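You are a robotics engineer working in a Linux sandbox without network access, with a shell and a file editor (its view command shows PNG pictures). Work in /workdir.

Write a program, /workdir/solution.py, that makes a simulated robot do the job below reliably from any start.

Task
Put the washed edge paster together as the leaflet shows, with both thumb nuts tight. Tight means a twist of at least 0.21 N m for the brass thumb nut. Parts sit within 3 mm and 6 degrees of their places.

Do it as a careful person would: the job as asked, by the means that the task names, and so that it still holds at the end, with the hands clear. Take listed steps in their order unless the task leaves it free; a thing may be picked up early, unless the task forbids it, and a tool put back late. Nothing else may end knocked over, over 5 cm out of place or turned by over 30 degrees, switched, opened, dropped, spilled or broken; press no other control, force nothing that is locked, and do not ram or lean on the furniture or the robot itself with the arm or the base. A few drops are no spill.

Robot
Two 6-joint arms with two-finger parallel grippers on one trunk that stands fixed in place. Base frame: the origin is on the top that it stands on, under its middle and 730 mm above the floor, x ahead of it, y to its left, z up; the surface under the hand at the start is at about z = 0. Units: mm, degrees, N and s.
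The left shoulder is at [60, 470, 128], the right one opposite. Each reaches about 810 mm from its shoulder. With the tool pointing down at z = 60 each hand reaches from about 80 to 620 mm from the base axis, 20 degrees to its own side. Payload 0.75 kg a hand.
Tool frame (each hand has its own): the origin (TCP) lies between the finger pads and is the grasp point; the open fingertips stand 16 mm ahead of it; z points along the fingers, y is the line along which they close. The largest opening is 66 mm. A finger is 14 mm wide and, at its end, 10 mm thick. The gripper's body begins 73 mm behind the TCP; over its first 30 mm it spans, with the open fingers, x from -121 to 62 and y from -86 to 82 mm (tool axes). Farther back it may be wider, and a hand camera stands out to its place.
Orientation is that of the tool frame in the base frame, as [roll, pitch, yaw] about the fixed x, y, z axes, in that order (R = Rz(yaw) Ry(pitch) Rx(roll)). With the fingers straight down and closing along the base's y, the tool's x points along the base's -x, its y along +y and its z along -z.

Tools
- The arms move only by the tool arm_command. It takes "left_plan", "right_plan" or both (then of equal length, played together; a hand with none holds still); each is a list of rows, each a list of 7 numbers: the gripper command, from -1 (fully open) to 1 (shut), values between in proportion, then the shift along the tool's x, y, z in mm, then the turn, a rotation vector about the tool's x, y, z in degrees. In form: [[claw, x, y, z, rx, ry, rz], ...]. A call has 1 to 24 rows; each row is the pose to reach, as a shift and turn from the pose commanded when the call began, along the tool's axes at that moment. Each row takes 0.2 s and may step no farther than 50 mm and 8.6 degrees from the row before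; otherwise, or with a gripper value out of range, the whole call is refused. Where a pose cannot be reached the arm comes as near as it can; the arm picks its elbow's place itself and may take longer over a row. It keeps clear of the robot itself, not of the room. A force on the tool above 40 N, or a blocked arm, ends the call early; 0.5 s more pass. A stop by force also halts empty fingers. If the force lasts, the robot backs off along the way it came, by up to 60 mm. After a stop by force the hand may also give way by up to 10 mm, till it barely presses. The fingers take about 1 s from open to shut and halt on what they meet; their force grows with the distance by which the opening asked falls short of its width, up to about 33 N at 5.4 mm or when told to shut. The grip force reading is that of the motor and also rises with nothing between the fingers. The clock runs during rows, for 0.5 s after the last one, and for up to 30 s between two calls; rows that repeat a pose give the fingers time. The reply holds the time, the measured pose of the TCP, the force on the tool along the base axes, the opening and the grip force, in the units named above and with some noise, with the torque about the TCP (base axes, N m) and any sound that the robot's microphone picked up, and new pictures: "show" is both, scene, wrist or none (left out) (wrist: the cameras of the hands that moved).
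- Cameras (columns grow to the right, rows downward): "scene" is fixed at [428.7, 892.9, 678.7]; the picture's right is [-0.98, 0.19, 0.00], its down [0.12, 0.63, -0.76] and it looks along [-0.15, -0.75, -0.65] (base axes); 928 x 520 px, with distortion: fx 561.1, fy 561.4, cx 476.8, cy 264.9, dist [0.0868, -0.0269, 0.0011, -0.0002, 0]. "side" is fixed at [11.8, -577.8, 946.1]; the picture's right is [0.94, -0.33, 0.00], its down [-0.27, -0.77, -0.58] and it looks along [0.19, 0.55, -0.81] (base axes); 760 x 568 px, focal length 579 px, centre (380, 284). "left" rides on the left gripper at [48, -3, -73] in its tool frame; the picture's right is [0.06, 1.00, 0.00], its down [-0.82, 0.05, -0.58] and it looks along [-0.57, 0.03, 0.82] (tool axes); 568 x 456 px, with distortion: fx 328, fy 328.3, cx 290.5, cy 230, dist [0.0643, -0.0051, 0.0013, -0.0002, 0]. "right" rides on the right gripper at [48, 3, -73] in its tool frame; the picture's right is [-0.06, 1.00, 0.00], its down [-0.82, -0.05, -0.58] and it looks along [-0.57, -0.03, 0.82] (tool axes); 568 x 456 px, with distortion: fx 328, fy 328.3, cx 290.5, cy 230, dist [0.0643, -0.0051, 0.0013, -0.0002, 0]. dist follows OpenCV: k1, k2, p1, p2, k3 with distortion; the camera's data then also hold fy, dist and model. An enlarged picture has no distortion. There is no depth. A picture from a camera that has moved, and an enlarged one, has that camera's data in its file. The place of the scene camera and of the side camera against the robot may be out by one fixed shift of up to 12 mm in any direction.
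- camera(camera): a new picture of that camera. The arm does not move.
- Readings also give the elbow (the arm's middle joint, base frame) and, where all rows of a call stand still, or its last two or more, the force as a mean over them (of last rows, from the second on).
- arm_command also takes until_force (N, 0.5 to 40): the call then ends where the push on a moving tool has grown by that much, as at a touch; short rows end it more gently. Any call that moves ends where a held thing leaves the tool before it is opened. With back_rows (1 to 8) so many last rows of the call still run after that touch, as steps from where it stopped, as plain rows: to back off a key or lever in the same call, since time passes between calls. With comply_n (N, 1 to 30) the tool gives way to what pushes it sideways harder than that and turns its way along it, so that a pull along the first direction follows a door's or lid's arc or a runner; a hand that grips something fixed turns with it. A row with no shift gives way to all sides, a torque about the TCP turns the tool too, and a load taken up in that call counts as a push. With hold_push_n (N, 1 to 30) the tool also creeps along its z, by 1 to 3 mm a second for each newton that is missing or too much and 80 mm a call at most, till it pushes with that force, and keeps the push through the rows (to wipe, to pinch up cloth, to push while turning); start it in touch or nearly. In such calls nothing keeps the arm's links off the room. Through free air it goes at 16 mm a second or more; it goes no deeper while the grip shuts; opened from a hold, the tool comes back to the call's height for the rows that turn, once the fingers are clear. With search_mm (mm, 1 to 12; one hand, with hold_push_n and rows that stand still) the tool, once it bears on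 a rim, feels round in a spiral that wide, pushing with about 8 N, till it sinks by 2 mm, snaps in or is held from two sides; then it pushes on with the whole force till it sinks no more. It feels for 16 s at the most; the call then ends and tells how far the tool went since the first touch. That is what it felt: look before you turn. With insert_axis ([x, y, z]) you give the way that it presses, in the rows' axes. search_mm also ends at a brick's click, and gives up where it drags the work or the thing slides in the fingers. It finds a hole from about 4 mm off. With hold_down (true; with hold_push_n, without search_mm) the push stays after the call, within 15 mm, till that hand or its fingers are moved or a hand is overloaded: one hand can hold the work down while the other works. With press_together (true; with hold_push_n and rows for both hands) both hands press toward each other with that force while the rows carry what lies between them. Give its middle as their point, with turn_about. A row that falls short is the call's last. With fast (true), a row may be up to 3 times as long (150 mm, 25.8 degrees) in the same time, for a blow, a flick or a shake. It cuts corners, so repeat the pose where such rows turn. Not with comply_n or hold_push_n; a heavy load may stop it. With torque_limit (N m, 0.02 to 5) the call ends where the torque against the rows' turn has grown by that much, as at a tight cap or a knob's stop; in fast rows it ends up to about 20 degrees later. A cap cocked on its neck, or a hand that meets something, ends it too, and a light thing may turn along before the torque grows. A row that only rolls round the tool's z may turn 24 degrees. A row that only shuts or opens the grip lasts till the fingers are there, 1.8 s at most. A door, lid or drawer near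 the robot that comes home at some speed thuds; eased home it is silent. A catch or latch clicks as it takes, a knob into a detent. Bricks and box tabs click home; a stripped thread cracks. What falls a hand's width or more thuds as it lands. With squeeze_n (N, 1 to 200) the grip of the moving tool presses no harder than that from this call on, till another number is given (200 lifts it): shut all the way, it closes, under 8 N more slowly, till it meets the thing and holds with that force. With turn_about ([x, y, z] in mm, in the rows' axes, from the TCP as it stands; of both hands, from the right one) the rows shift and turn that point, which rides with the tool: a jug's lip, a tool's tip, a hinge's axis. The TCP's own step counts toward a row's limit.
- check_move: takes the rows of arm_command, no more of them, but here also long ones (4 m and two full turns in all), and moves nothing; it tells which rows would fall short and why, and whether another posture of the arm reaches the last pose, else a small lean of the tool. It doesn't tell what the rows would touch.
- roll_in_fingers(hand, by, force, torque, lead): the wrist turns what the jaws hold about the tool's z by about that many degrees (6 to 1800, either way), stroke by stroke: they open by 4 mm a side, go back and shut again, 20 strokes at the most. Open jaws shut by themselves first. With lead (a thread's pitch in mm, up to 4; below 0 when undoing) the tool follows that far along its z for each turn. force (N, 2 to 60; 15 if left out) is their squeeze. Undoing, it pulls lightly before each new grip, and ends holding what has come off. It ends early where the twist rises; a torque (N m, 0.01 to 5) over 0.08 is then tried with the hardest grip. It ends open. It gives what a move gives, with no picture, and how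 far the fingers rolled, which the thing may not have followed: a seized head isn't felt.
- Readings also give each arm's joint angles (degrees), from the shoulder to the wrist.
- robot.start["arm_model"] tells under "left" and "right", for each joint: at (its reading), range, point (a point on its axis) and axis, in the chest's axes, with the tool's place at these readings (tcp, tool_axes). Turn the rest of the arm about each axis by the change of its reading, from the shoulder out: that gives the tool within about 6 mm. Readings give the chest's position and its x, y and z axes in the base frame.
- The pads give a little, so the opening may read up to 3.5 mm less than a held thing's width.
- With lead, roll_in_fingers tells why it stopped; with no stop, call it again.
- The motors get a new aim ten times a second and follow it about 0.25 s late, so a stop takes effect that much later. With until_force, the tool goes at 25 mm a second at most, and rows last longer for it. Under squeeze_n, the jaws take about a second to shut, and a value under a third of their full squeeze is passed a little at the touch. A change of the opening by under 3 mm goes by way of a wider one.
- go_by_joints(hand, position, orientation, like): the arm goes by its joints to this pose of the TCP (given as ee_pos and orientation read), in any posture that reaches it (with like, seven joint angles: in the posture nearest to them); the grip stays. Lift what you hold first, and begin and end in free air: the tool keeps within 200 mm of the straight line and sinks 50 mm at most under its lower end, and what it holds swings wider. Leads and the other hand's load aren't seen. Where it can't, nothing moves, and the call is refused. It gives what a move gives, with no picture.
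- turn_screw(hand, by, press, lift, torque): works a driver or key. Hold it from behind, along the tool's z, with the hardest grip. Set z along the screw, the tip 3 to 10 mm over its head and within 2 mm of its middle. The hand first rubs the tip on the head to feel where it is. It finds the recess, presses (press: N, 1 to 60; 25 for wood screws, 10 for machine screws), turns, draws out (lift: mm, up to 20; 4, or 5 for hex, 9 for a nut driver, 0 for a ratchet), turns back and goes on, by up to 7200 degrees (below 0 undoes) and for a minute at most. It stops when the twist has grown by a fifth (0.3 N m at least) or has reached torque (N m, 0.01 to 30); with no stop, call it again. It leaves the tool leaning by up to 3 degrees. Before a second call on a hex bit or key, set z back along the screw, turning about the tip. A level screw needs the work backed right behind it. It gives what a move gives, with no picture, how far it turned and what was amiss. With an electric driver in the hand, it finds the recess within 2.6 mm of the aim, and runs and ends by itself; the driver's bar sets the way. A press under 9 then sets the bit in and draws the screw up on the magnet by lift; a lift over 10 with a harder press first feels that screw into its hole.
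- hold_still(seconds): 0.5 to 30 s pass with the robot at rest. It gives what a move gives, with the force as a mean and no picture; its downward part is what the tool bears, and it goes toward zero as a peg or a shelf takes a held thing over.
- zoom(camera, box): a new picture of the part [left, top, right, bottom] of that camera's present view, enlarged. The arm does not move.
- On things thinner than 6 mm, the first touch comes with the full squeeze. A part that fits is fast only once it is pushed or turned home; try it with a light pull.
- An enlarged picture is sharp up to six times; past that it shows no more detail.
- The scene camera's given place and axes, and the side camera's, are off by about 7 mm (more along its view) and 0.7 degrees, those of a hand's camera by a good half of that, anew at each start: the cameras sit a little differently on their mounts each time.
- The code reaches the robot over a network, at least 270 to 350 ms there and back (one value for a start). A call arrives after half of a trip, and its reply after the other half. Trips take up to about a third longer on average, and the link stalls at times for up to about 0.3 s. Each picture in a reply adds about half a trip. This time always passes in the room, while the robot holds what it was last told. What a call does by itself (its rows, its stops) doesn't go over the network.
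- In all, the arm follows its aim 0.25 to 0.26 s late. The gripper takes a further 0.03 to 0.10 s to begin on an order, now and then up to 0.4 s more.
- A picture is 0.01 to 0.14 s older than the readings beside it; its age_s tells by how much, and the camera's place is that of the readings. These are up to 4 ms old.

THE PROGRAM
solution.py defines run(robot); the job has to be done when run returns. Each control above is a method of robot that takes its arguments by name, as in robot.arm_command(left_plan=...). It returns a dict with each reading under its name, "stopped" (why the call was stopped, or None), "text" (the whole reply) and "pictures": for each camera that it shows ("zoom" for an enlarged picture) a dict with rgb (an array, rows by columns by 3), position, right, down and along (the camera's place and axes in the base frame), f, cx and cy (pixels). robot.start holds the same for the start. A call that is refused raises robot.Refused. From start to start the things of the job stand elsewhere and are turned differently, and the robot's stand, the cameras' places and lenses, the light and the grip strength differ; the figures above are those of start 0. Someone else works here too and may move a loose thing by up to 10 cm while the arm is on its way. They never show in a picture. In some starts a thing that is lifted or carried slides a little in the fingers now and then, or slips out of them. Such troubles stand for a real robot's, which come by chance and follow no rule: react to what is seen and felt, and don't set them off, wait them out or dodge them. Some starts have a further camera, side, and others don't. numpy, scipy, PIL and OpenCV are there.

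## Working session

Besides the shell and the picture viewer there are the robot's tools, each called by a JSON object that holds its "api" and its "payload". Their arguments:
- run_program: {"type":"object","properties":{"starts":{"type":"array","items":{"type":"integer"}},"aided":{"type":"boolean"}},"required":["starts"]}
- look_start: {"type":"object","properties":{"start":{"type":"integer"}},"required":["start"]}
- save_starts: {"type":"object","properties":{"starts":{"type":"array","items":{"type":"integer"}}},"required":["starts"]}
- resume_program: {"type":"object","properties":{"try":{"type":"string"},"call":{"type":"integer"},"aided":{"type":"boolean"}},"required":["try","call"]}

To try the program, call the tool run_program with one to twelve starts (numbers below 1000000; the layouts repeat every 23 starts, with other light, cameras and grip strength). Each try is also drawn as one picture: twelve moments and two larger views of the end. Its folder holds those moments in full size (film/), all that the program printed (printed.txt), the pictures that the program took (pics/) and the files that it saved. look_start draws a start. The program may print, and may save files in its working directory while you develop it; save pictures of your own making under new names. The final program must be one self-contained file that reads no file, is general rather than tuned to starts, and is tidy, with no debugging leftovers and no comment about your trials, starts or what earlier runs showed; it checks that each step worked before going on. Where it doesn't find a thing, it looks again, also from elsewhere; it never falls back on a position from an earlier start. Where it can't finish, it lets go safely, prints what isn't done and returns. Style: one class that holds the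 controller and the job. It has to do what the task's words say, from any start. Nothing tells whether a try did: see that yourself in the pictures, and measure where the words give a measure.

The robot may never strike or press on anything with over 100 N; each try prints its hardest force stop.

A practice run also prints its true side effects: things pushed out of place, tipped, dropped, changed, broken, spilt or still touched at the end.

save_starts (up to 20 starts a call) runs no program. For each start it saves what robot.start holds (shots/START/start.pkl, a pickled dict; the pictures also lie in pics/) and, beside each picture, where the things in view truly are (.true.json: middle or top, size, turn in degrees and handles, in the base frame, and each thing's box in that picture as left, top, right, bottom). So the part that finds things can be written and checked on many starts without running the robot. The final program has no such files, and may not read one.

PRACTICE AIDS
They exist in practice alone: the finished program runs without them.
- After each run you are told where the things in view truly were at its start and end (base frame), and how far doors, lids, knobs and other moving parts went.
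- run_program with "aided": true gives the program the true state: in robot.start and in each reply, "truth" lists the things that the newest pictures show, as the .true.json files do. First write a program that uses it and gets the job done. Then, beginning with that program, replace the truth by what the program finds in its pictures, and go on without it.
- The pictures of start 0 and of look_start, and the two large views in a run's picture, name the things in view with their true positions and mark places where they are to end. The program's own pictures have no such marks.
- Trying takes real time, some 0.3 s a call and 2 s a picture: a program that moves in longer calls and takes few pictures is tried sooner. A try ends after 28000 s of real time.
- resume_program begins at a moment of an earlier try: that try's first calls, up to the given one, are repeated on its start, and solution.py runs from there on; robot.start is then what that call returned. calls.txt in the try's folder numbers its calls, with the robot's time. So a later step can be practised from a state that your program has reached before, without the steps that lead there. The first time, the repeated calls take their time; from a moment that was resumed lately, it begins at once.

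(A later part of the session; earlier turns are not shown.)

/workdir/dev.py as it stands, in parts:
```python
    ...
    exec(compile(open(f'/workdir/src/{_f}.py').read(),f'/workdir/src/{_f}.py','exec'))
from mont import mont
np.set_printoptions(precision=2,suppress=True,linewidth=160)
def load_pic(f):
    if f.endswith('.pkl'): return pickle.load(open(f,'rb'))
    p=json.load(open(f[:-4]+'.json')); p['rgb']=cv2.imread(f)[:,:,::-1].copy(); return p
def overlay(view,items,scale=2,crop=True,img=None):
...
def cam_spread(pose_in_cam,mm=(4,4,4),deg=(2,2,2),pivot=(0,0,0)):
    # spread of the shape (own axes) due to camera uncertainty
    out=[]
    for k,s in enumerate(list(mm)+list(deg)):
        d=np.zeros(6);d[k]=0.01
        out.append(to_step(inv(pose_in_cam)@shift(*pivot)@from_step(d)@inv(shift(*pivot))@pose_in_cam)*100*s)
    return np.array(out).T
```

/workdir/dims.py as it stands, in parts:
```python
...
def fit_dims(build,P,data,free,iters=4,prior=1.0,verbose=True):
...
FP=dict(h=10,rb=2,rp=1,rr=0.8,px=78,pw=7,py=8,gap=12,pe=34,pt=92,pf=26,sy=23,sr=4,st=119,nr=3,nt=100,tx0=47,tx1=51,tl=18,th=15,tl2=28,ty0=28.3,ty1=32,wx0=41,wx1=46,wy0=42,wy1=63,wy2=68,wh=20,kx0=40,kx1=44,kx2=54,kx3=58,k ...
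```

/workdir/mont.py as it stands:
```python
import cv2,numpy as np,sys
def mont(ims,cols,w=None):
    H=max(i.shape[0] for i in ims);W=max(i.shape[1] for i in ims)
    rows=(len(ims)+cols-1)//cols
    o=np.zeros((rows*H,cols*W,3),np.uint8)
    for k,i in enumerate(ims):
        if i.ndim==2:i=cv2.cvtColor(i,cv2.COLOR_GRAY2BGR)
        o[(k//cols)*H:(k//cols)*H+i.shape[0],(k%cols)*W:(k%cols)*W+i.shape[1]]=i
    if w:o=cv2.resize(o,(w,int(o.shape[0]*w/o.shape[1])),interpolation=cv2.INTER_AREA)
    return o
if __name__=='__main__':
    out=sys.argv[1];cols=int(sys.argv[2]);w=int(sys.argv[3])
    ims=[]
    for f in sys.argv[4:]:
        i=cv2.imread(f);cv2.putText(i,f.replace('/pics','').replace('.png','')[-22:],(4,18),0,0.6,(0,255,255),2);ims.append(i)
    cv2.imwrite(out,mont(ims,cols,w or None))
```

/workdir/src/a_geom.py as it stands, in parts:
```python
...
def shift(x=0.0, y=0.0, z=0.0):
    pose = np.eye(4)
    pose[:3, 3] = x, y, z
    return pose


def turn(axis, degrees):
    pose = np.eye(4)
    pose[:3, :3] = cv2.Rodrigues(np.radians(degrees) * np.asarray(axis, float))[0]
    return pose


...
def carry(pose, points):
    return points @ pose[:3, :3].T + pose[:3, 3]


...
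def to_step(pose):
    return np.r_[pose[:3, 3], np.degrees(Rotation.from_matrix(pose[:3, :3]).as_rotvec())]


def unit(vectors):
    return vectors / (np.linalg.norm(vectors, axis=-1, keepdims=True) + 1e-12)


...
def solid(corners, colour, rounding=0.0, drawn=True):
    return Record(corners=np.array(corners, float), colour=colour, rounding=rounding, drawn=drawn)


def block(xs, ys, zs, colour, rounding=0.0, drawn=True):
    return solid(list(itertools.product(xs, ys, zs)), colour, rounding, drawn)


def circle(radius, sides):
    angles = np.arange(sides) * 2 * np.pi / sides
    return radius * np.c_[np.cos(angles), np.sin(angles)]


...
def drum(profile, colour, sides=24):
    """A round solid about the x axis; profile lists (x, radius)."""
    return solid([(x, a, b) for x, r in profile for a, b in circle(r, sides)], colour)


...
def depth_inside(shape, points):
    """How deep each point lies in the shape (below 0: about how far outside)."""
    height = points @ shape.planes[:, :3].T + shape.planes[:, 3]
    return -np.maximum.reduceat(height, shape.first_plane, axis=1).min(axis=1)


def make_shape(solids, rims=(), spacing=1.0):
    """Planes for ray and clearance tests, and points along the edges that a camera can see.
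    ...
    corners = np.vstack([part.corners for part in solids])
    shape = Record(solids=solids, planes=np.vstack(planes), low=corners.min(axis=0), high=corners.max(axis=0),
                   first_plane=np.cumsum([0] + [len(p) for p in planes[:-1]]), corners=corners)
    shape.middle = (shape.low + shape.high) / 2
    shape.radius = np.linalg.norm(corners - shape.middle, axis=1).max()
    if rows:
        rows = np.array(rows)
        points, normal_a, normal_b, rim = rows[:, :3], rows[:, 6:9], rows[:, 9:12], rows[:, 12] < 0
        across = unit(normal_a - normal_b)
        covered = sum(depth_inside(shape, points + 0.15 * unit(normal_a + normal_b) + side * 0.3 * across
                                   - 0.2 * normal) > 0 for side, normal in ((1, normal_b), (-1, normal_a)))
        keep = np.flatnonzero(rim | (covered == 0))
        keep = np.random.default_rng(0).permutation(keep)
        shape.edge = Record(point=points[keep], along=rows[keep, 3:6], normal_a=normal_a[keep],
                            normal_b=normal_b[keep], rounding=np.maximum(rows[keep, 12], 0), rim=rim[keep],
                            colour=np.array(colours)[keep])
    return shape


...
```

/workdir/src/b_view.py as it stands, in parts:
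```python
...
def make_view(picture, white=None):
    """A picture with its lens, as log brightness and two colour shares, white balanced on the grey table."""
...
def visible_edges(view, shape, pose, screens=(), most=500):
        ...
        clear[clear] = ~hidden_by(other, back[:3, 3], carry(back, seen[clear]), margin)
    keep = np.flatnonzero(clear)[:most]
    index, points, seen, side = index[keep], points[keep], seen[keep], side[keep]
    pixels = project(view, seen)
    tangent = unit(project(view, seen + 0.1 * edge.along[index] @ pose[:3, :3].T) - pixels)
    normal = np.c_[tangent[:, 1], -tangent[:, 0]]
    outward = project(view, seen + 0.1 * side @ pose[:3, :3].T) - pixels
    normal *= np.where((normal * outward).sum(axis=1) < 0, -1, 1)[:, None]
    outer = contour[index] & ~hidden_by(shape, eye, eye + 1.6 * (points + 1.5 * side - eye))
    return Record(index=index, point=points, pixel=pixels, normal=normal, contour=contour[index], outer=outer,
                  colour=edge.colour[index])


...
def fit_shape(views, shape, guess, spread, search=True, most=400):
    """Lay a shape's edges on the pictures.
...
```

View /workdir/v/a.jpg

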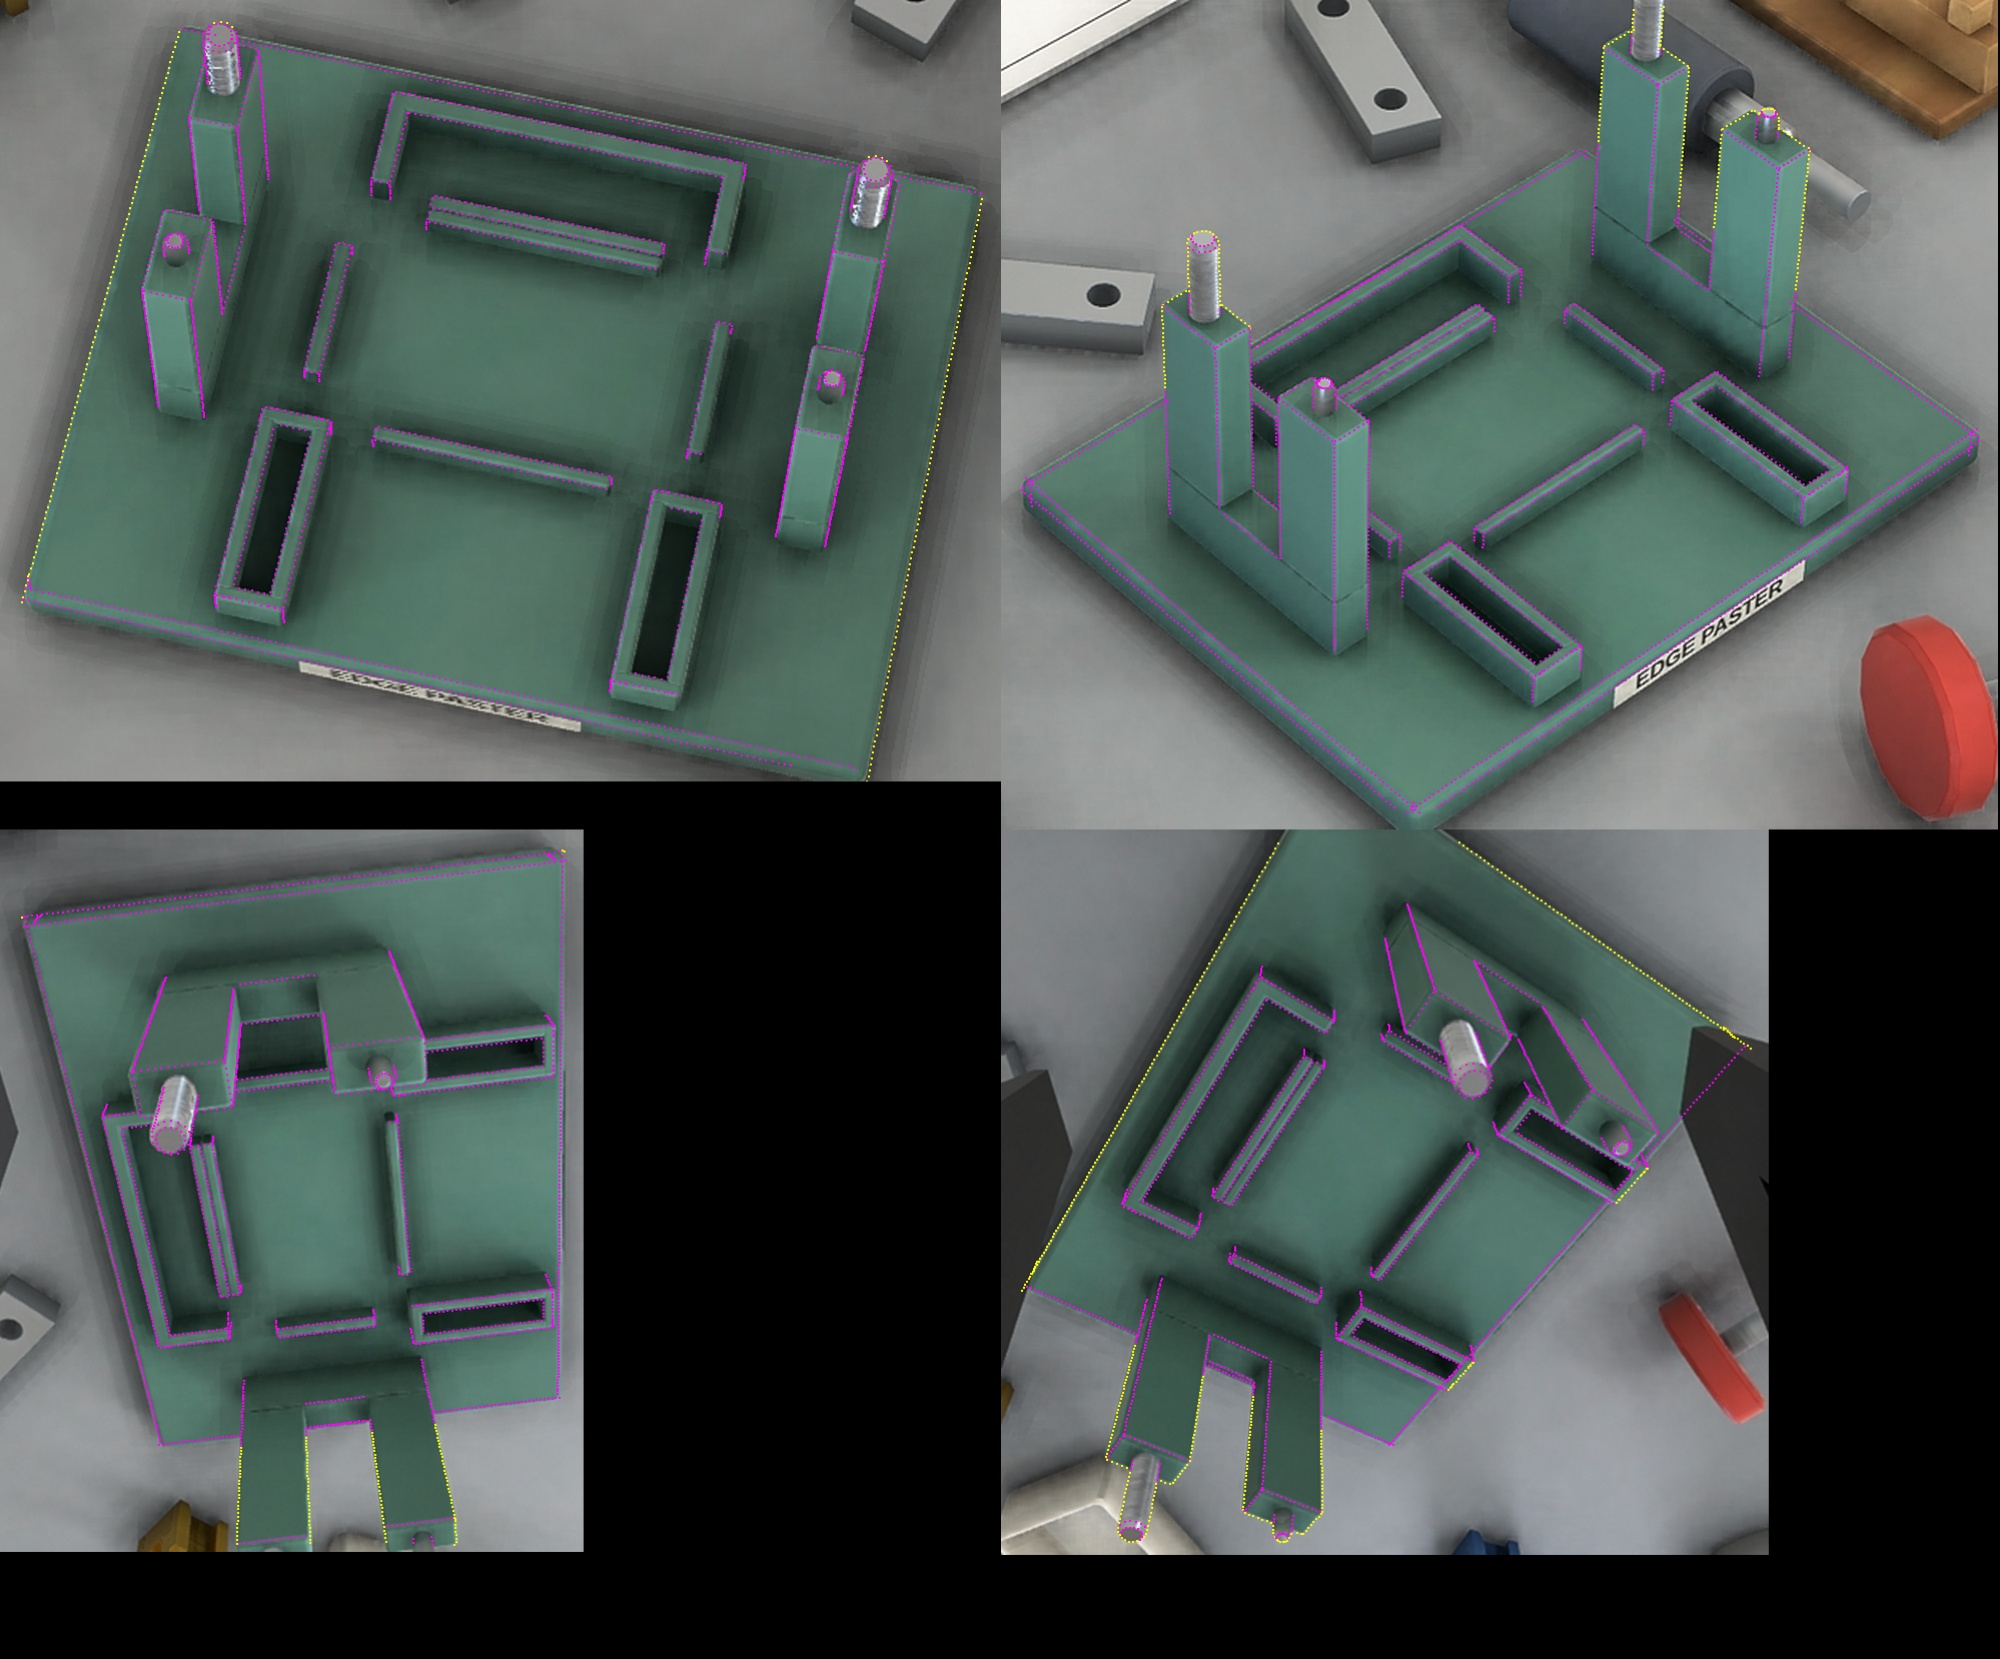

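```bash
cd /workdir; sed -i 's/points + 1.5 \* side - eye/edge.point[index] + 1.5 * side - eye/' src/b_view.py; cat > t2.py <<'E'
exec(open('/workdir/dims.py').read())
data=pickle.load(open('v/fd.pkl','rb'))
FP.update(h=12,pt=88.5,pf=30,pw=6.1,st=114.5,nt=97.5,pe=33.5,gap=12,th=18,wh=22,kh=22,vh=18,tl2=30,rb=2.5)
for rb in (1.5,2.5,4):
    FP['rb']=rb
    P=fit_dims(frame_b,FP,data,[k for k in FP if k not in('rb',)],iters=6,prior=2)
E
python3 t2.py
cat >> dims.py <<'E'
def bearing_b(P,c):
    S=[block((-13,13),(-P['b'],P['b']),(0,P['f']),c)];H=P['H']
    for s in (-1,1):
        S.append(solid([(x,s*y,z) for x in(-13,13) for y,z in[(P['u'],P['f']-.01),(P['b'],P['f']-.01),(P['b'],H),(P['u']+P['c'],H),(P['u'],H-P['c2'])]],c))
        for t in (-1,1):
            S.append(solid([(t*x,s*y,z) for y in(P['b']-.01,P['w']) for x,z in[(P['g']+P['k'],0),(13,0),(13,H),(P['g'],H),(P['g'],P['k2'])]],c))
    return make_shape(S,spacing=0.5)
BP=dict(b=11.2,f=12,H=24,u=5.5,c=2,c2=2.5,w=16,g=7,k=1.5,k2=3)
def keeper_b(P):
    return make_shape([block((-P['w'],P['w']),(-36,36),(0,P['H']),'steel',P['r'])],[(np.c_[circle(r,24)+(0,y),np.full(24,P['H'])],'steel') for y,r in((P['y1'],P['r1']),(-P['y2'],P['r2']))],0.7)
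KP=dict(w=11,H=12,r=0.3,y1=23,y2=23,r1=4.7,r2=4.7)
def nut_b(P):
    return make_shape([peg(0,0,[(P['z'],13.7),(P['H'],13.7)],'gold',24),peg(0,0,[(0,P['rb']),(P['z']+.01,P['rb'])],'gold',24)],[(np.c_[circle(P['r'],24),np.full(24,P['H'])],'gold')],0.5)
NP=dict(z=5,H=17,rb=9,r=4.2)
def wiper_b(P):
    c='red';r=P['r']
    return make_shape([block((-40,40),(0,P['t']),(0,P['H']),c,r),block((-40,40),(0,P['ft']),(0,P['fh']),c,r),block((-P['lx'],P['lx']),(-P['ly'],0.01),(P['l0'],P['l1']),c,r)])
WP=dict(t=10,H=75,ft=18,fh=14,lx=37,ly=17,l0=33,l1=37,r=0.5)
def table_b(P):
    c='gold';r=P['r']
    return make_shape([block((-53,53),(-27,P['y1']),(P['z0'],P['z1']),c,r),block((-P['fx'],P['fx']),(-27,P['fy']),(P['z0'],P['H']),c,r)]+[block((s*P['lx'],s*53),(-27,P['ly']),(0,P['z1']),c,r) for s in(-1,1)])
TP=dict(y1=27,z0=50,z1=54,fx=4,fy=11,H=78,lx=45,ly=15,r=0.6)
def rrect(a,b,r,z):
    return [(sx*(a-r+r*np.cos(t)),sy*(b-r+r*np.sin(t)),z) for sx,sy,ts in((1,1,(0,1,2,3,4)),(-1,1,(4,3,2,1,0)),(-1,-1,(0,1,2,3,4)),(1,-1,(4,3,2,1,0))) for t in np.array(ts)*np.pi/8]
def trough_b(P):
    return make_shape([solid(rrect(P['a0'],P['b0'],P['r'],0)+rrect(46,P['b'],P['r'],P['H']),'white',P['e'])],[(np.array(rrect(46-P['t'],P['b']-P['t2'],P['r2'],P['H']-.3)),'white')])
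RP=dict(a0=45,b0=26.5,b=27.5,r=5,H=26,e=1,t=3,t2=3,r2=2.5)
def roller_b(P,knob):
    S=[drum([(-P['L'],P['rs']),(P['L']+7*knob,P['rs'])],'steel',16),drum([(-64,P['rc']-1.5),(-62,P['rc']),(62,P['rc']),(64,P['rc']-1.5)],'steel',24),drum([(-P['B'],P['R']-.7),(-P['B']+.7,P['R']),(P['B']-.7,P['R']),(P['B'],P['R']-.7)],'steel',32)]
    if knob:S.append(drum([(P['k0'],P['K']-2),(P['k0']+2,P['K']),(P['k1']-2,P['K']),(P['k1'],P['K']-2)],'red',32))
    return make_shape(S)
SP=dict(L=94,rs=5,rc=8,B=38,R=18,k0=100,k1=114,K=25.7)
E
cat > t3.py <<'E'
exec(open('/workdir/dims.py').read())
jobs=[('brass',lambda P:bearing_b(P,'gold'),BP,(377,366,0),37),('blue',lambda P:bearing_b(P,'blue'),dict(BP,H=34,f=22),(167,364,0),-93),('keeper',keeper_b,KP,(200,-279,0),-2),('nut',nut_b,NP,(305,-253,0),0),
('wiper',wiper_b,WP,(196,202,0),-109),('table',table_b,TP,(426,255,0),19),('trough',trough_b,RP,(294,238,0),25),('rubber',lambda P:roller_b(P,0),dict(L=94,rs=5,rc=8,B=38,R=15),(188,-175,15),178),('steel',lambda P:roller_b(P,1),SP,(393,-240,34),-84)]
ims=[]
for n,b,P,c,yaw in jobs:
    sh=b(P);T=shift(*c)@turn(Z,yaw);data=[]
    for fn in sorted(glob.glob(f'runs/005_start1/{n}_*.pkl')):
        v=make_view(load_pic(fn));g=inv(v.pose)@T
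        f=fit_shape([(v,np.eye(4),[])],sh,g,cam_spread(g,(5,5,5),(2,)*3))
        print(n,round(f.support,2),to_step(inv(v.pose)@T@inv(f.pose)))
        data.append(dict(view=v,pose=f.pose,screens=[]))
    P=fit_dims(b,P,data,list(P),iters=8,prior=1.5)
    sh=b(P)
    for d in data[:2]:
        im=overlay(d['view'],[(sh,d['pose'],[])],2);k=480/max(im.shape);ims.append(cv2.resize(im,None,fx=k,fy=k,interpolation=cv2.INTER_AREA))
cv2.imwrite('v/a.jpg',mont(ims,5,2200))
E
python3 t3.py
```

```text
rms mm [0.18 0.18 0.19 0.23 0.23 0.22 0.2 ] support [0.83 0.77 0.63 0.83 0.86 0.83 0.75]
h=10.44(0.24), rp=1.07(0.21), rr=0.40(0.22), px=78.19(0.04), pw=6.17(0.05), py=7.80(0.06), gap=11.91(0.07), pe=33.75(0.07), pt=89.80(0.23), pf=31.42(0.28), sy=23.17(0.07), sr=3.98(0.05), st=115.93(0.29), nr=2.92(0.07), nt=98.68(0.30), tx0=46.54(0.09), tx1=50.72(0.09), tl=17.75(0.18), th=19.07(0.21), tl2=29.84(0.14), ty0=28.16(0.08), ty1=31.89(0.10), wx0=40.62(0.11), wx1=45.64(0.09), wy0=42.12(0.21), wy1=62.43(0.09), wy2=67.55(0.10), wh=23.35(0.23), kx0=40.50(0.07), kx1=44.64(0.08), kx2=53.62(0.08), kx3=57.71(0.08), ky0=-73.44(0.11), ky1=-70.03(0.16), ky2=-26.97(0.16), ky3=-22.93(0.11), kh=23.22(0.20), vy0=39.80(0.11), vy1=43.29(0.11), vh=19.36(0.25)
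rms mm [0.18 0.21 0.2  0.24 0.23 0.23 0.2 ] support [0.82 0.81 0.65 0.84 0.85 0.83 0.75]
h=12.74(0.21), rp=1.03(0.21), rr=0.31(0.22), px=78.27(0.04), pw=6.16(0.05), py=7.69(0.06), gap=11.95(0.07), pe=33.79(0.07), pt=91.03(0.22), pf=32.67(0.27), sy=23.21(0.07), sr=3.99(0.05), st=117.06(0.28), nr=2.92(0.07), nt=99.74(0.29), tx0=46.61(0.09), tx1=50.76(0.09), tl=17.76(0.18), th=20.31(0.19), tl2=29.87(0.14), ty0=28.24(0.08), ty1=31.91(0.10), wx0=40.68(0.11), wx1=45.67(0.09), wy0=42.10(0.21), wy1=62.44(0.09), wy2=67.51(0.10), wh=24.70(0.21), kx0=40.57(0.07), kx1=44.68(0.08), kx2=53.71(0.08), kx3=57.76(0.08), ky0=-73.60(0.11), ky1=-70.27(0.17), ky2=-27.08(0.17), ky3=-23.08(0.11), kh=24.34(0.19), vy0=39.79(0.11), vy1=43.24(0.11), vh=20.66(0.24)
rms mm [0.21 0.22 0.24 0.27 0.26 0.25 0.22] support [0.86 0.83 0.68 0.84 0.85 0.84 0.75]
h=15.03(0.18), rp=1.06(0.21), rr=0.31(0.23), px=78.34(0.04), pw=6.17(0.05), py=7.65(0.06), gap=11.93(0.07), pe=33.80(0.07), pt=92.09(0.22), pf=33.68(0.27), sy=23.23(0.07), sr=3.98(0.05), st=118.13(0.28), nr=2.91(0.07), nt=100.77(0.28), tx0=46.70(0.09), tx1=50.76(0.09), tl=17.74(0.19), th=21.41(0.19), tl2=29.86(0.15), ty0=28.29(0.08), ty1=31.89(0.10), wx0=40.74(0.11), wx1=45.69(0.09), wy0=42.15(0.21), wy1=62.44(0.10), wy2=67.43(0.10), wh=25.83(0.20), kx0=40.62(0.07), kx1=44.68(0.08), kx2=53.76(0.08), kx3=57.77(0.08), ky0=-73.63(0.11), ky1=-70.41(0.17), ky2=-27.12(0.18), ky3=-23.17(0.11), kh=25.42(0.19), vy0=40.30(2.00), vy1=43.21(0.12), vh=21.74(0.27)
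brass 0.76 [-7.59 -2.23 -1.8  -1.01  0.14 -1.78]
brass 0.71 [-7.07 -1.83 -0.79 -1.19  0.86 -0.71]
brass 0.68 [-5.25  0.79 -2.86  1.54 -0.3  -1.38]
rms mm [0.12 0.12 0.09] support [0.84 0.87 0.91]
b=11.12(0.04), f=12.21(0.09), H=23.65(0.10), u=5.51(0.03), c=1.58(0.04), c2=1.88(0.06), w=16.05(0.04), g=6.76(0.03), k=1.50(0.15), k2=3.10(0.48)
blue 0.78 [-8.39 -6.03 -1.82 -0.29 -0.55 -1.58]
blue 0.74 [-9.21 -1.29 -0.56 -1.13 -0.19 -1.01]
blue 0.85 [-6.96 -2.91 -2.33 -0.7   1.82  0.36]
rms mm [0.08 0.09 0.08] support [0.95 0.9  0.95]
b=11.04(0.04), f=21.86(0.18), H=33.71(0.21), u=5.46(0.03), c=1.69(0.04), c2=1.75(0.08), w=15.96(0.04), g=6.79(0.03), k=1.59(0.33), k2=2.61(0.53)
keeper 0.92 [ 0.54 -0.91  6.34 -1.84  2.49 -3.09]
keeper 0.9 [-2.46  0.03  9.18 -2.33  2.26 -3.79]
keeper 0.9 [-3.42  0.05  8.23 -0.4   0.43 -4.69]
rms mm [0.1  0.1  0.09] support [0.95 0.9  0.92]
w=11.02(0.05), H=12.45(0.23), r=0.51(0.26), y1=22.92(0.12), y2=22.94(0.09), r1=4.57(0.05), r2=4.63(0.05)
nut 0.56 [ 4.51  3.9   3.85  0.06 -0.39 -1.63]
nut 0.62 [ 3.83  4.36 -6.29  1.72 -0.56 -2.81]
rms mm [0.14 0.14] support [0.71 0.72]
z=6.05(0.37), H=16.42(0.37), rb=8.26(0.41), r=4.28(0.04)
wiper 0.82 [-4.35 -3.18  0.5  -0.74  1.21  0.1 ]
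wiper 0.84 [-3.29  0.63 -0.89 -0.    1.06  0.61]
wiper 0.77 [-5.86  2.12 -3.23  1.78 -0.8  -1.01]
wiper 0.73 [-7.64  7.62 -1.62  1.06 -0.63 -1.74]
rms mm [0.19 0.13 0.16 0.19] support [0.82 0.92 0.86 0.78]
t=9.22(0.17), H=74.25(0.46), ft=17.58(0.16), fh=14.04(0.31), lx=37.02(0.09), ly=17.51(0.11), l0=35.33(0.33), l1=38.94(0.42), r=0.11(0.37)
table 0.81 [-6.23 -2.24  3.62 -0.92 -0.57 -1.2 ]
table 0.78 [-4.39 -1.35  2.25 -0.98  0.78 -0.12]
table 0.9 [-7.63  8.42  1.69  2.58 -0.34 -1.31]
rms mm [0.16 0.15 0.16] support [0.87 0.92 0.88]
y1=27.23(0.13), z0=48.70(0.36), z1=54.64(0.38), fx=3.74(0.09), fy=11.02(0.17), H=78.41(0.47), lx=44.65(0.15), ly=15.13(0.15), r=1.44(0.32)
trough 0.74 [-1.96 -3.69  4.91 -1.46  0.32  0.01]
trough 0.76 [-10.78  -4.02   4.6   -1.13   0.1   -1.01]
rms mm [0.14 0.14] support [0.93 0.91]
a0=46.03(0.15), b0=27.45(0.22), b=27.29(0.13), r=2.03(0.32), H=25.75(0.40), e=0.73(0.27), t=2.73(0.12), t2=2.14(0.10), r2=2.23(0.46)
rubber 0.73 [-2.75  4.07  6.96 -1.97  1.89 -3.21]
rubber 0.68 [-3.63  1.07  7.33 -0.75  0.07 -4.25]
rms mm [0.23 0.2 ] support [0.78 0.68]
L=93.98(0.35), rs=4.96(0.09), rc=7.51(0.32), B=38.19(0.14), R=14.37(0.24)
steel 0.66 [-1.32  2.23  5.94  0.06 -0.36 -3.92]
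steel 0.64 [-0.28  2.47  7.43 -1.66  1.11 -2.96]
steel 0.71 [-2.57 -0.47  5.17  2.13  0.86 -3.13]
rms mm [0.21 0.22 0.19] support [0.67 0.7  0.68]
L=93.90(0.51), rs=5.13(0.08), rc=7.85(0.20), B=38.20(0.14), R=17.75(0.19), k0=99.56(0.31), k1=113.09(0.34), K=25.22(0.16)
```

View /workdir/v/a.jpg

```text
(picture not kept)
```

```bash
cd /workdir; python3 - <<'E'
s=open('src/a_geom.py').read()
old=s[s.index("        across = unit(normal_a - normal_b)"):s.index("        keep = np.flatnonzero(rim")]
new='''        overlap = (normal_a * normal_b).sum(axis=1, keepdims=True)
        covered = sum(depth_inside(shape, points + 0.15 * face + 0.3 * unit(overlap * face - other)) > 0
                      for face, other in ((normal_a, normal_b), (normal_b, normal_a)))
'''
open('src/a_geom.py','w').write(s.replace(old,new))
E
cat > t4.py <<'E'
exec(open('/workdir/dev.py').read())
def fk(m,q):
    T=np.eye(4)
    for p,a,q0,qq in zip(m['point'],m['axis'],m['at'],q):
        if np.linalg.norm(a)>0:T=T@shift(*p)@turn(unit(np.array(a)),qq-q0)@shift(*(-np.array(p)))
    H=np.eye(4);H[:3,:3]=np.array(m['tool_axes']).T;H[:3,3]=m['tcp']
    return T@H
for s in (0,3,8,16):
    d=pickle.load(open(f'shots/{s}/start.pkl','rb'))
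    for h in ('left','right'):
        m=d['arm_model'][h]
        T=np.eye(4);out=[]
        for p,a,q0 in zip(m['point'],m['axis'],m['at']):
            if np.linalg.norm(a)>0:
                out.append(np.r_[carry(T,np.array(p)),T[:3,:3]@a]);T=T@shift(*p)@turn(unit(np.array(a)),-q0)@shift(*(-np.array(p)))
        if s==0:print(np.array(out));print(fk(m,[0]*7))
        else: print(fk(m,[0]*7)[:3,3])
m=pickle.load(open(f'shots/8/start.pkl','rb'))['arm_model']['right']
for q,p in [([66.4, 8.9, 0.0, 81.1, 4.3, 93.4, 66.5],[203.8, -103.3, 216.5]),([54.9, 0.7, 0.0, 91.9, -0.4, 93.5, -5.1],[257.5, -191.2, 215.0]),([53.2, 22.0, 0.0, 60.2, -11.5, 90.3, -127.6],[385.4, -101.3, 230.8])]:
    T=fk(m,q);print(T[:3,3]+[0,0,128]-p,Rotation.from_matrix(T[:3,:3]).as_euler('xyz',degrees=True))
E
python3 t4.py
```

```text
[[ 60.   470.   -48.     0.     0.    -1.  ]
 [ 60.   470.     0.    -0.     1.     0.  ]
 [119.51 470.01 299.99  -0.     1.     0.  ]
 [119.5  470.   500.05   0.     0.    -1.  ]
 [119.43 470.02 599.99   0.     1.     0.  ]
 [119.37 469.98 704.7    0.    -0.    -1.  ]]
[[  1.     0.    -0.   119.27]
 [ -0.     1.     0.   470.02]
 [  0.     0.     1.   799.71]
 [  0.     0.     0.     1.  ]]
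[[  60.   -470.    -48.      0.      0.      1.  ]
 [  60.   -470.      0.     -0.      1.      0.  ]
 [ 119.57 -470.04  300.01   -0.      1.     -0.  ]
 [ 119.5  -470.    499.98   -0.     -0.      1.  ]
 [ 119.51 -470.03  599.97    0.      1.      0.  ]
 [ 119.48 -470.    704.69   -0.     -0.      1.  ]]
[[   1.     -0.     -0.    119.39]
 [   0.      1.      0.   -470.  ]
 [   0.     -0.      1.    799.7 ]
 [   0.      0.      0.      1.  ]]
[119.47 470.   799.68]
[ 119.36 -469.95  799.63]
[119.47 469.99 799.72]
[ 119.52 -470.    799.69]
[119.3  470.05 799.72]
[ 119.35 -469.92  799.87]
[ 0.06 -0.17 -0.14] [-178.59   -5.26  179.92]
[ 0.11 -0.02  0.06] [ 179.86   -6.07 -120.03]
[ 0.23  0.03 -0.27] [179.   -13.61   0.06]
```

```bash
cd /workdir; cat >> dev.py <<'E'
SH={'left':np.array([60,470,128.]),'right':np.array([60,-470,128.])}
def links(hand,q):
    T=shift(*SH[hand]);out=[]
    for pre,ax,a in zip([(0,0,0),(0,0,0),(59.55,0,300),(0,0,300),(0,0,0),(0,0,0)],[Z,Y,Y,Z,Y,Z],q):
        T=T@shift(*pre)@turn(ax,a);out.append(T)
    return out
def FK(hand,q): return links(hand,q)[-1]@shift(0,0,199.7)
def IK(hand,T):
    w=T[:3,3]-199.7*T[:3,2]-SH[hand];r=np.hypot(w[0],w[1]);d=np.linalg.norm(w);L1=np.hypot(59.55,300);L2=300;o=np.arctan2(59.55,300)
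    if d>L1+L2: return None
    e=np.arccos((d*d-L1*L1-L2*L2)/(2*L1*L2));a=np.arctan2(r,w[2])-np.arctan2(L2*np.sin(e),L1+L2*np.cos(e))
    q1,q2,q3=np.degrees([np.arctan2(w[1],w[0]),a-o,e+o])
    R=(turn(Z,q1)@turn(Y,q2+q3))[:3,:3].T@T[:3,:3]
    return np.array([q1,q2,q3,*np.degrees([np.arctan2(R[1,2],R[0,2]),np.arccos(R[2,2]),np.arctan2(R[2,1],-R[2,0])])])
def read_pose(r,hand):
    T=np.eye(4);T[:3,:3]=Rotation.from_euler('xyz',r[hand+'_orientation'],degrees=True).as_matrix();T[:3,3]=r[hand+'_ee_pos'];return T
def go(robot,hand,T):
    return robot.go_by_joints(hand=hand,position=[float(x) for x in T[:3,3]],orientation=[float(x) for x in Rotation.from_matrix(T[:3,:3]).as_euler('xyz',degrees=True)])
def rows_to(A,B,g,n=1,hold=0):
    s=to_step(inv(A)@B);n=max(n,int(np.ceil(max(np.linalg.norm(s[:3])/48,np.linalg.norm(s[3:])/8.4))))
    return [[g]+[float(x) for x in s*(k+1)/n] for k in range(n)]+[[g]+[float(x) for x in s]]*hold
def slim(r): return {k:v for k,v in r.items() if k!='pictures'}
E
cat > solution.py <<'E'
exec(open('/workdir/dev.py').read())
def run(robot):
    t0=time.time();log=[]
    tr=[t for t in robot.start['truth'] if 'frame' in t['name']][0];F=np.array(tr['centre'],float)
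    rng=np.random.default_rng(int(F[0]))
    for hand in ('right','left'):
        other='left' if hand=='right' else 'right'
        go(robot,other,shift(300,SH[other][1]*0.9,280)@DOWN)
        # small joint steps
        C=shift(300,SH[hand][1]*0.2,200)@turn(Z,20)@DOWN
        r=go(robot,hand,C);log.append(('go',hand,C,slim(r)))
        q=IK(hand,C)
        if hand=='right':
          for j in range(6):
            for d in [2,.3,.3,-.3,-.3,-.3,-.3,-.3,-.3,-1.5,0.5,0.5,0.5]:
                q[j]+=d*(1 if j<3 else 1.5);N=FK(hand,q)
                r=robot.arm_command(**{hand+'_plan':rows_to(C,N,-1)},show='none');C=N;log.append(('step',hand,C,slim(r)))
        n=0
        while n<14:
            az=rng.uniform(-180,180);d=rng.uniform(0,140)
            T=shift(F[0],F[1],rng.uniform(150,240))@turn(Z,az)@shift(-d,rng.uniform(-40,40),0)@DOWN@turn(Y,rng.uniform(-25,20))@turn(X,rng.uniform(-20,20))
            q=IK(hand,T)
            if q is None or q[2]<25 or q[1]>65 or abs(q[5])>170 or q[4]>120 or T[0,3]>430 or T[0,3]<170: continue
            try: r=go(robot,hand,T)
            except robot.Refused as e: print(e);continue
            log.append(('go',hand,T,slim(r)));C=T;n+=1
            p=robot.camera(camera=hand)['pictures'][hand];log.append(('pic',hand,C,slim(r),p))
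            if n%2:
                N=FK(hand,q+rng.choice([-2,2],6))
                r=robot.arm_command(**{hand+'_plan':rows_to(C,N,-1,2,1)},show='wrist');C=N;log.append(('pic',hand,C,slim(r),r['pictures'][hand]))
    pickle.dump((tr,log),open('log.pkl','wb'));print('real',time.time()-t0,t0,time.time())
E
```

```text
(no output)
```

{"api": "run_program", "payload": {"starts": [1,7,22], "aided": true}}

```text
start 1: the program crashed; ended at 0 s after 0 calls; force stops 0; side effects: none; picture: runs/006_start1/film.png
truly, at the start (base frame, mm): edge paster frame middle [258.0, 18.0, 59.0], turned -174.0 degrees; white paste trough middle [294.0, 238.0, 13.0], turned 25.0 degrees; brass bearing middle [377.0, 366.0, 12.0], turned 37.0 degrees; blue bearing middle [167.0, 364.0, 17.0], turned -93.0 degrees; keeper plate middle [425.0, -7.0, 6.0], turned 124.0 degrees; brass bearing middle [477.0, 65.0, 12.0], turned -82.0 degrees; blue bearing middle [404.0, 167.0, 17.0], turned 2.0 degrees; keeper plate middle [200.0, -279.0, 6.0], turned -2.0 degrees; steel paste roller middle [394.0, -250.0, 34.0], turned -84.0 degrees; grey rubber roller middle [188.0, -175.0, 15.0], turned 178.0 degrees; red paste wiper middle [196.0, 202.0, 38.0], turned -109.0 degrees; yellow feed table middle [426.0, 255.0, 39.0], turned 19.0 degrees; brass thumb nut middle [305.0, -253.0, 9.0], turned -25.0 degrees; brass thumb nut middle [218.0, -108.0, 9.0], turned -156.0 degrees; roller cradle middle [428.0, -236.0, 18.0], turned -84.0 degrees; leaflet middle [624.0, 6.0, 133.0], turned -90.0 degrees
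truly, at the end (base frame, mm): edge paster frame middle [258.0, 18.0, 59.0], turned -174.0 degrees; white paste trough middle [294.0, 238.0, 13.0], turned 25.0 degrees; brass bearing middle [377.0, 366.0, 12.0], turned 37.0 degrees; blue bearing middle [167.0, 364.0, 17.0], turned -93.0 degrees; keeper plate middle [425.0, -7.0, 6.0], turned 124.0 degrees; brass bearing middle [477.0, 65.0, 12.0], turned -82.0 degrees; blue bearing middle [404.0, 167.0, 17.0], turned 2.0 degrees; keeper plate middle [200.0, -279.0, 6.0], turned -2.0 degrees; steel paste roller middle [394.0, -250.0, 34.0], turned -84.0 degrees; grey rubber roller middle [188.0, -175.0, 15.0], turned 178.0 degrees; red paste wiper middle [196.0, 202.0, 38.0], turned -109.0 degrees; yellow feed table middle [426.0, 255.0, 39.0], turned 19.0 degrees; brass thumb nut middle [305.0, -253.0, 9.0], turned -25.0 degrees; brass thumb nut middle [218.0, -108.0, 9.0], turned -156.0 degrees; roller cradle middle [428.0, -236.0, 18.0], turned -84.0 degrees; leaflet middle [624.0, 6.0, 133.0], turned -90.0 degrees
Traceback (most recent call last):
  File "solution.py", line 1, in <module>
    exec(open('/workdir/dev.py').read())
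    ~~~~^^^^^^^^^^^^^^^^^^^^^^^^^^^^^^^^
  File "<string>", line 4, in <module>
ModuleNotFoundError: No module named 'mont'

start 7: the program crashed; ended at 0 s after 0 calls; force stops 0; side effects: none; picture: runs/006_start7/film.png
truly, at the start (base frame, mm): edge paster frame middle [273.0, 30.0, 59.0], turned -84.0 degrees; white paste trough middle [323.0, 211.0, 13.0], turned -137.0 degrees; brass bearing middle [106.0, 115.0, 12.0], turned -137.0 degrees; blue bearing middle [460.0, 172.0, 17.0], turned -15.0 degrees; keeper plate middle [98.0, -148.0, 6.0], turned 147.0 degrees; brass bearing middle [432.0, 106.0, 12.0], turned -115.0 degrees; blue bearing middle [236.0, 441.0, 17.0], turned 174.0 degrees; keeper plate middle [453.0, -172.0, 6.0], turned 122.0 degrees; steel paste roller middle [515.0, -338.0, 26.0], turned -29.0 degrees; grey rubber roller middle [188.0, -289.0, 15.0], turned 51.0 degrees; red paste wiper middle [289.0, 321.0, 38.0], turned 142.0 degrees; yellow feed table middle [468.0, 333.0, 39.0], turned -123.0 degrees; brass thumb nut middle [377.0, -154.0, 9.0], turned -80.0 degrees; brass thumb nut middle [139.0, -272.0, 9.0], turned -27.0 degrees; roller cradle middle [420.0, -310.0, 18.0], turned -90.0 degrees; leaflet middle [625.0, 33.0, 133.0], turned -90.0 degrees
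truly, at the end (base frame, mm): edge paster frame middle [273.0, 30.0, 59.0], turned -84.0 degrees; white paste trough middle [323.0, 211.0, 13.0], turned -137.0 degrees; brass bearing middle [106.0, 115.0, 12.0], turned -137.0 degrees; blue bearing middle [460.0, 172.0, 17.0], turned -15.0 degrees; keeper plate middle [98.0, -148.0, 6.0], turned 147.0 degrees; brass bearing middle [432.0, 106.0, 12.0], turned -115.0 degrees; blue bearing middle [236.0, 441.0, 17.0], turned 174.0 degrees; keeper plate middle [453.0, -172.0, 6.0], turned 122.0 degrees; steel paste roller middle [515.0, -338.0, 26.0], turned -29.0 degrees; grey rubber roller middle [188.0, -289.0, 15.0], turned 51.0 degrees; red paste wiper middle [289.0, 321.0, 38.0], turned 142.0 degrees; yellow feed table middle [468.0, 333.0, 39.0], turned -123.0 degrees; brass thumb nut middle [377.0, -154.0, 9.0], turned -80.0 degrees; brass thumb nut middle [139.0, -272.0, 9.0], turned -27.0 degrees; roller cradle middle [420.0, -310.0, 18.0], turned -90.0 degrees; leaflet middle [625.0, 33.0, 133.0], turned -90.0 degrees
Traceback (most recent call last):
  File "solution.py", line 1, in <module>
    exec(open('/workdir/dev.py').read())
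    ~~~~^^^^^^^^^^^^^^^^^^^^^^^^^^^^^^^^
  File "<string>", line 4, in <module>
ModuleNotFoundError: No module named 'mont'

start 22: the program crashed; ended at 0 s after 0 calls; force stops 0; side effects: none; picture: runs/006_start22/film.png
truly, at the start (base frame, mm): edge paster frame middle [294.0, 24.0, 59.0], turned -85.0 degrees; white paste trough middle [104.0, 13.0, 13.0], turned -62.0 degrees; brass bearing middle [361.0, 276.0, 12.0], turned -27.0 degrees; blue bearing middle [325.0, 367.0, 17.0], turned -69.0 degrees; keeper plate middle [439.0, 101.0, 6.0], turned 49.0 degrees; brass bearing middle [92.0, 171.0, 12.0], turned -122.0 degrees; blue bearing middle [285.0, 233.0, 17.0], turned -70.0 degrees; keeper plate middle [439.0, -109.0, 6.0], turned -145.0 degrees; steel paste roller middle [388.0, -281.0, 34.0], turned -74.0 degrees; grey rubber roller middle [204.0, -291.0, 15.0], turned 122.0 degrees; red paste wiper middle [407.0, 402.0, 38.0], turned -80.0 degrees; yellow feed table middle [543.0, 302.0, 39.0], turned -25.0 degrees; brass thumb nut middle [194.0, -343.0, 9.0], turned -2.0 degrees; brass thumb nut middle [163.0, -96.0, 9.0], turned 111.0 degrees; roller cradle middle [419.0, -262.0, 18.0], turned -74.0 degrees; leaflet middle [616.0, -10.0, 133.0], turned -89.0 degrees
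truly, at the end (base frame, mm): edge paster frame middle [294.0, 24.0, 59.0], turned -85.0 degrees; white paste trough middle [104.0, 13.0, 13.0], turned -62.0 degrees; brass bearing middle [361.0, 276.0, 12.0], turned -27.0 degrees; blue bearing middle [325.0, 367.0, 17.0], turned -69.0 degrees; keeper plate middle [439.0, 101.0, 6.0], turned 49.0 degrees; brass bearing middle [92.0, 171.0, 12.0], turned -122.0 degrees; blue bearing middle [285.0, 233.0, 17.0], turned -70.0 degrees; keeper plate middle [439.0, -109.0, 6.0], turned -145.0 degrees; steel paste roller middle [388.0, -281.0, 34.0], turned -74.0 degrees; grey rubber roller middle [204.0, -291.0, 15.0], turned 122.0 degrees; red paste wiper middle [407.0, 402.0, 38.0], turned -80.0 degrees; yellow feed table middle [543.0, 302.0, 39.0], turned -25.0 degrees; brass thumb nut middle [194.0, -343.0, 9.0], turned -2.0 degrees; brass thumb nut middle [163.0, -96.0, 9.0], turned 111.0 degrees; roller cradle middle [419.0, -262.0, 18.0], turned -74.0 degrees; leaflet middle [616.0, -10.0, 133.0], turned -89.0 degrees
Traceback (most recent call last):
  File "solution.py", line 1, in <module>
    exec(open('/workdir/dev.py').read())
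    ~~~~^^^^^^^^^^^^^^^^^^^^^^^^^^^^^^^^
  File "<string>", line 4, in <module>
ModuleNotFoundError: No module named 'mont'
```

```bash
cd /workdir; sed -i 's/^from mont import mont/sys.path.insert(0,"\/workdir")\nfrom mont import mont/' dev.py
```

```text
(no output)
```

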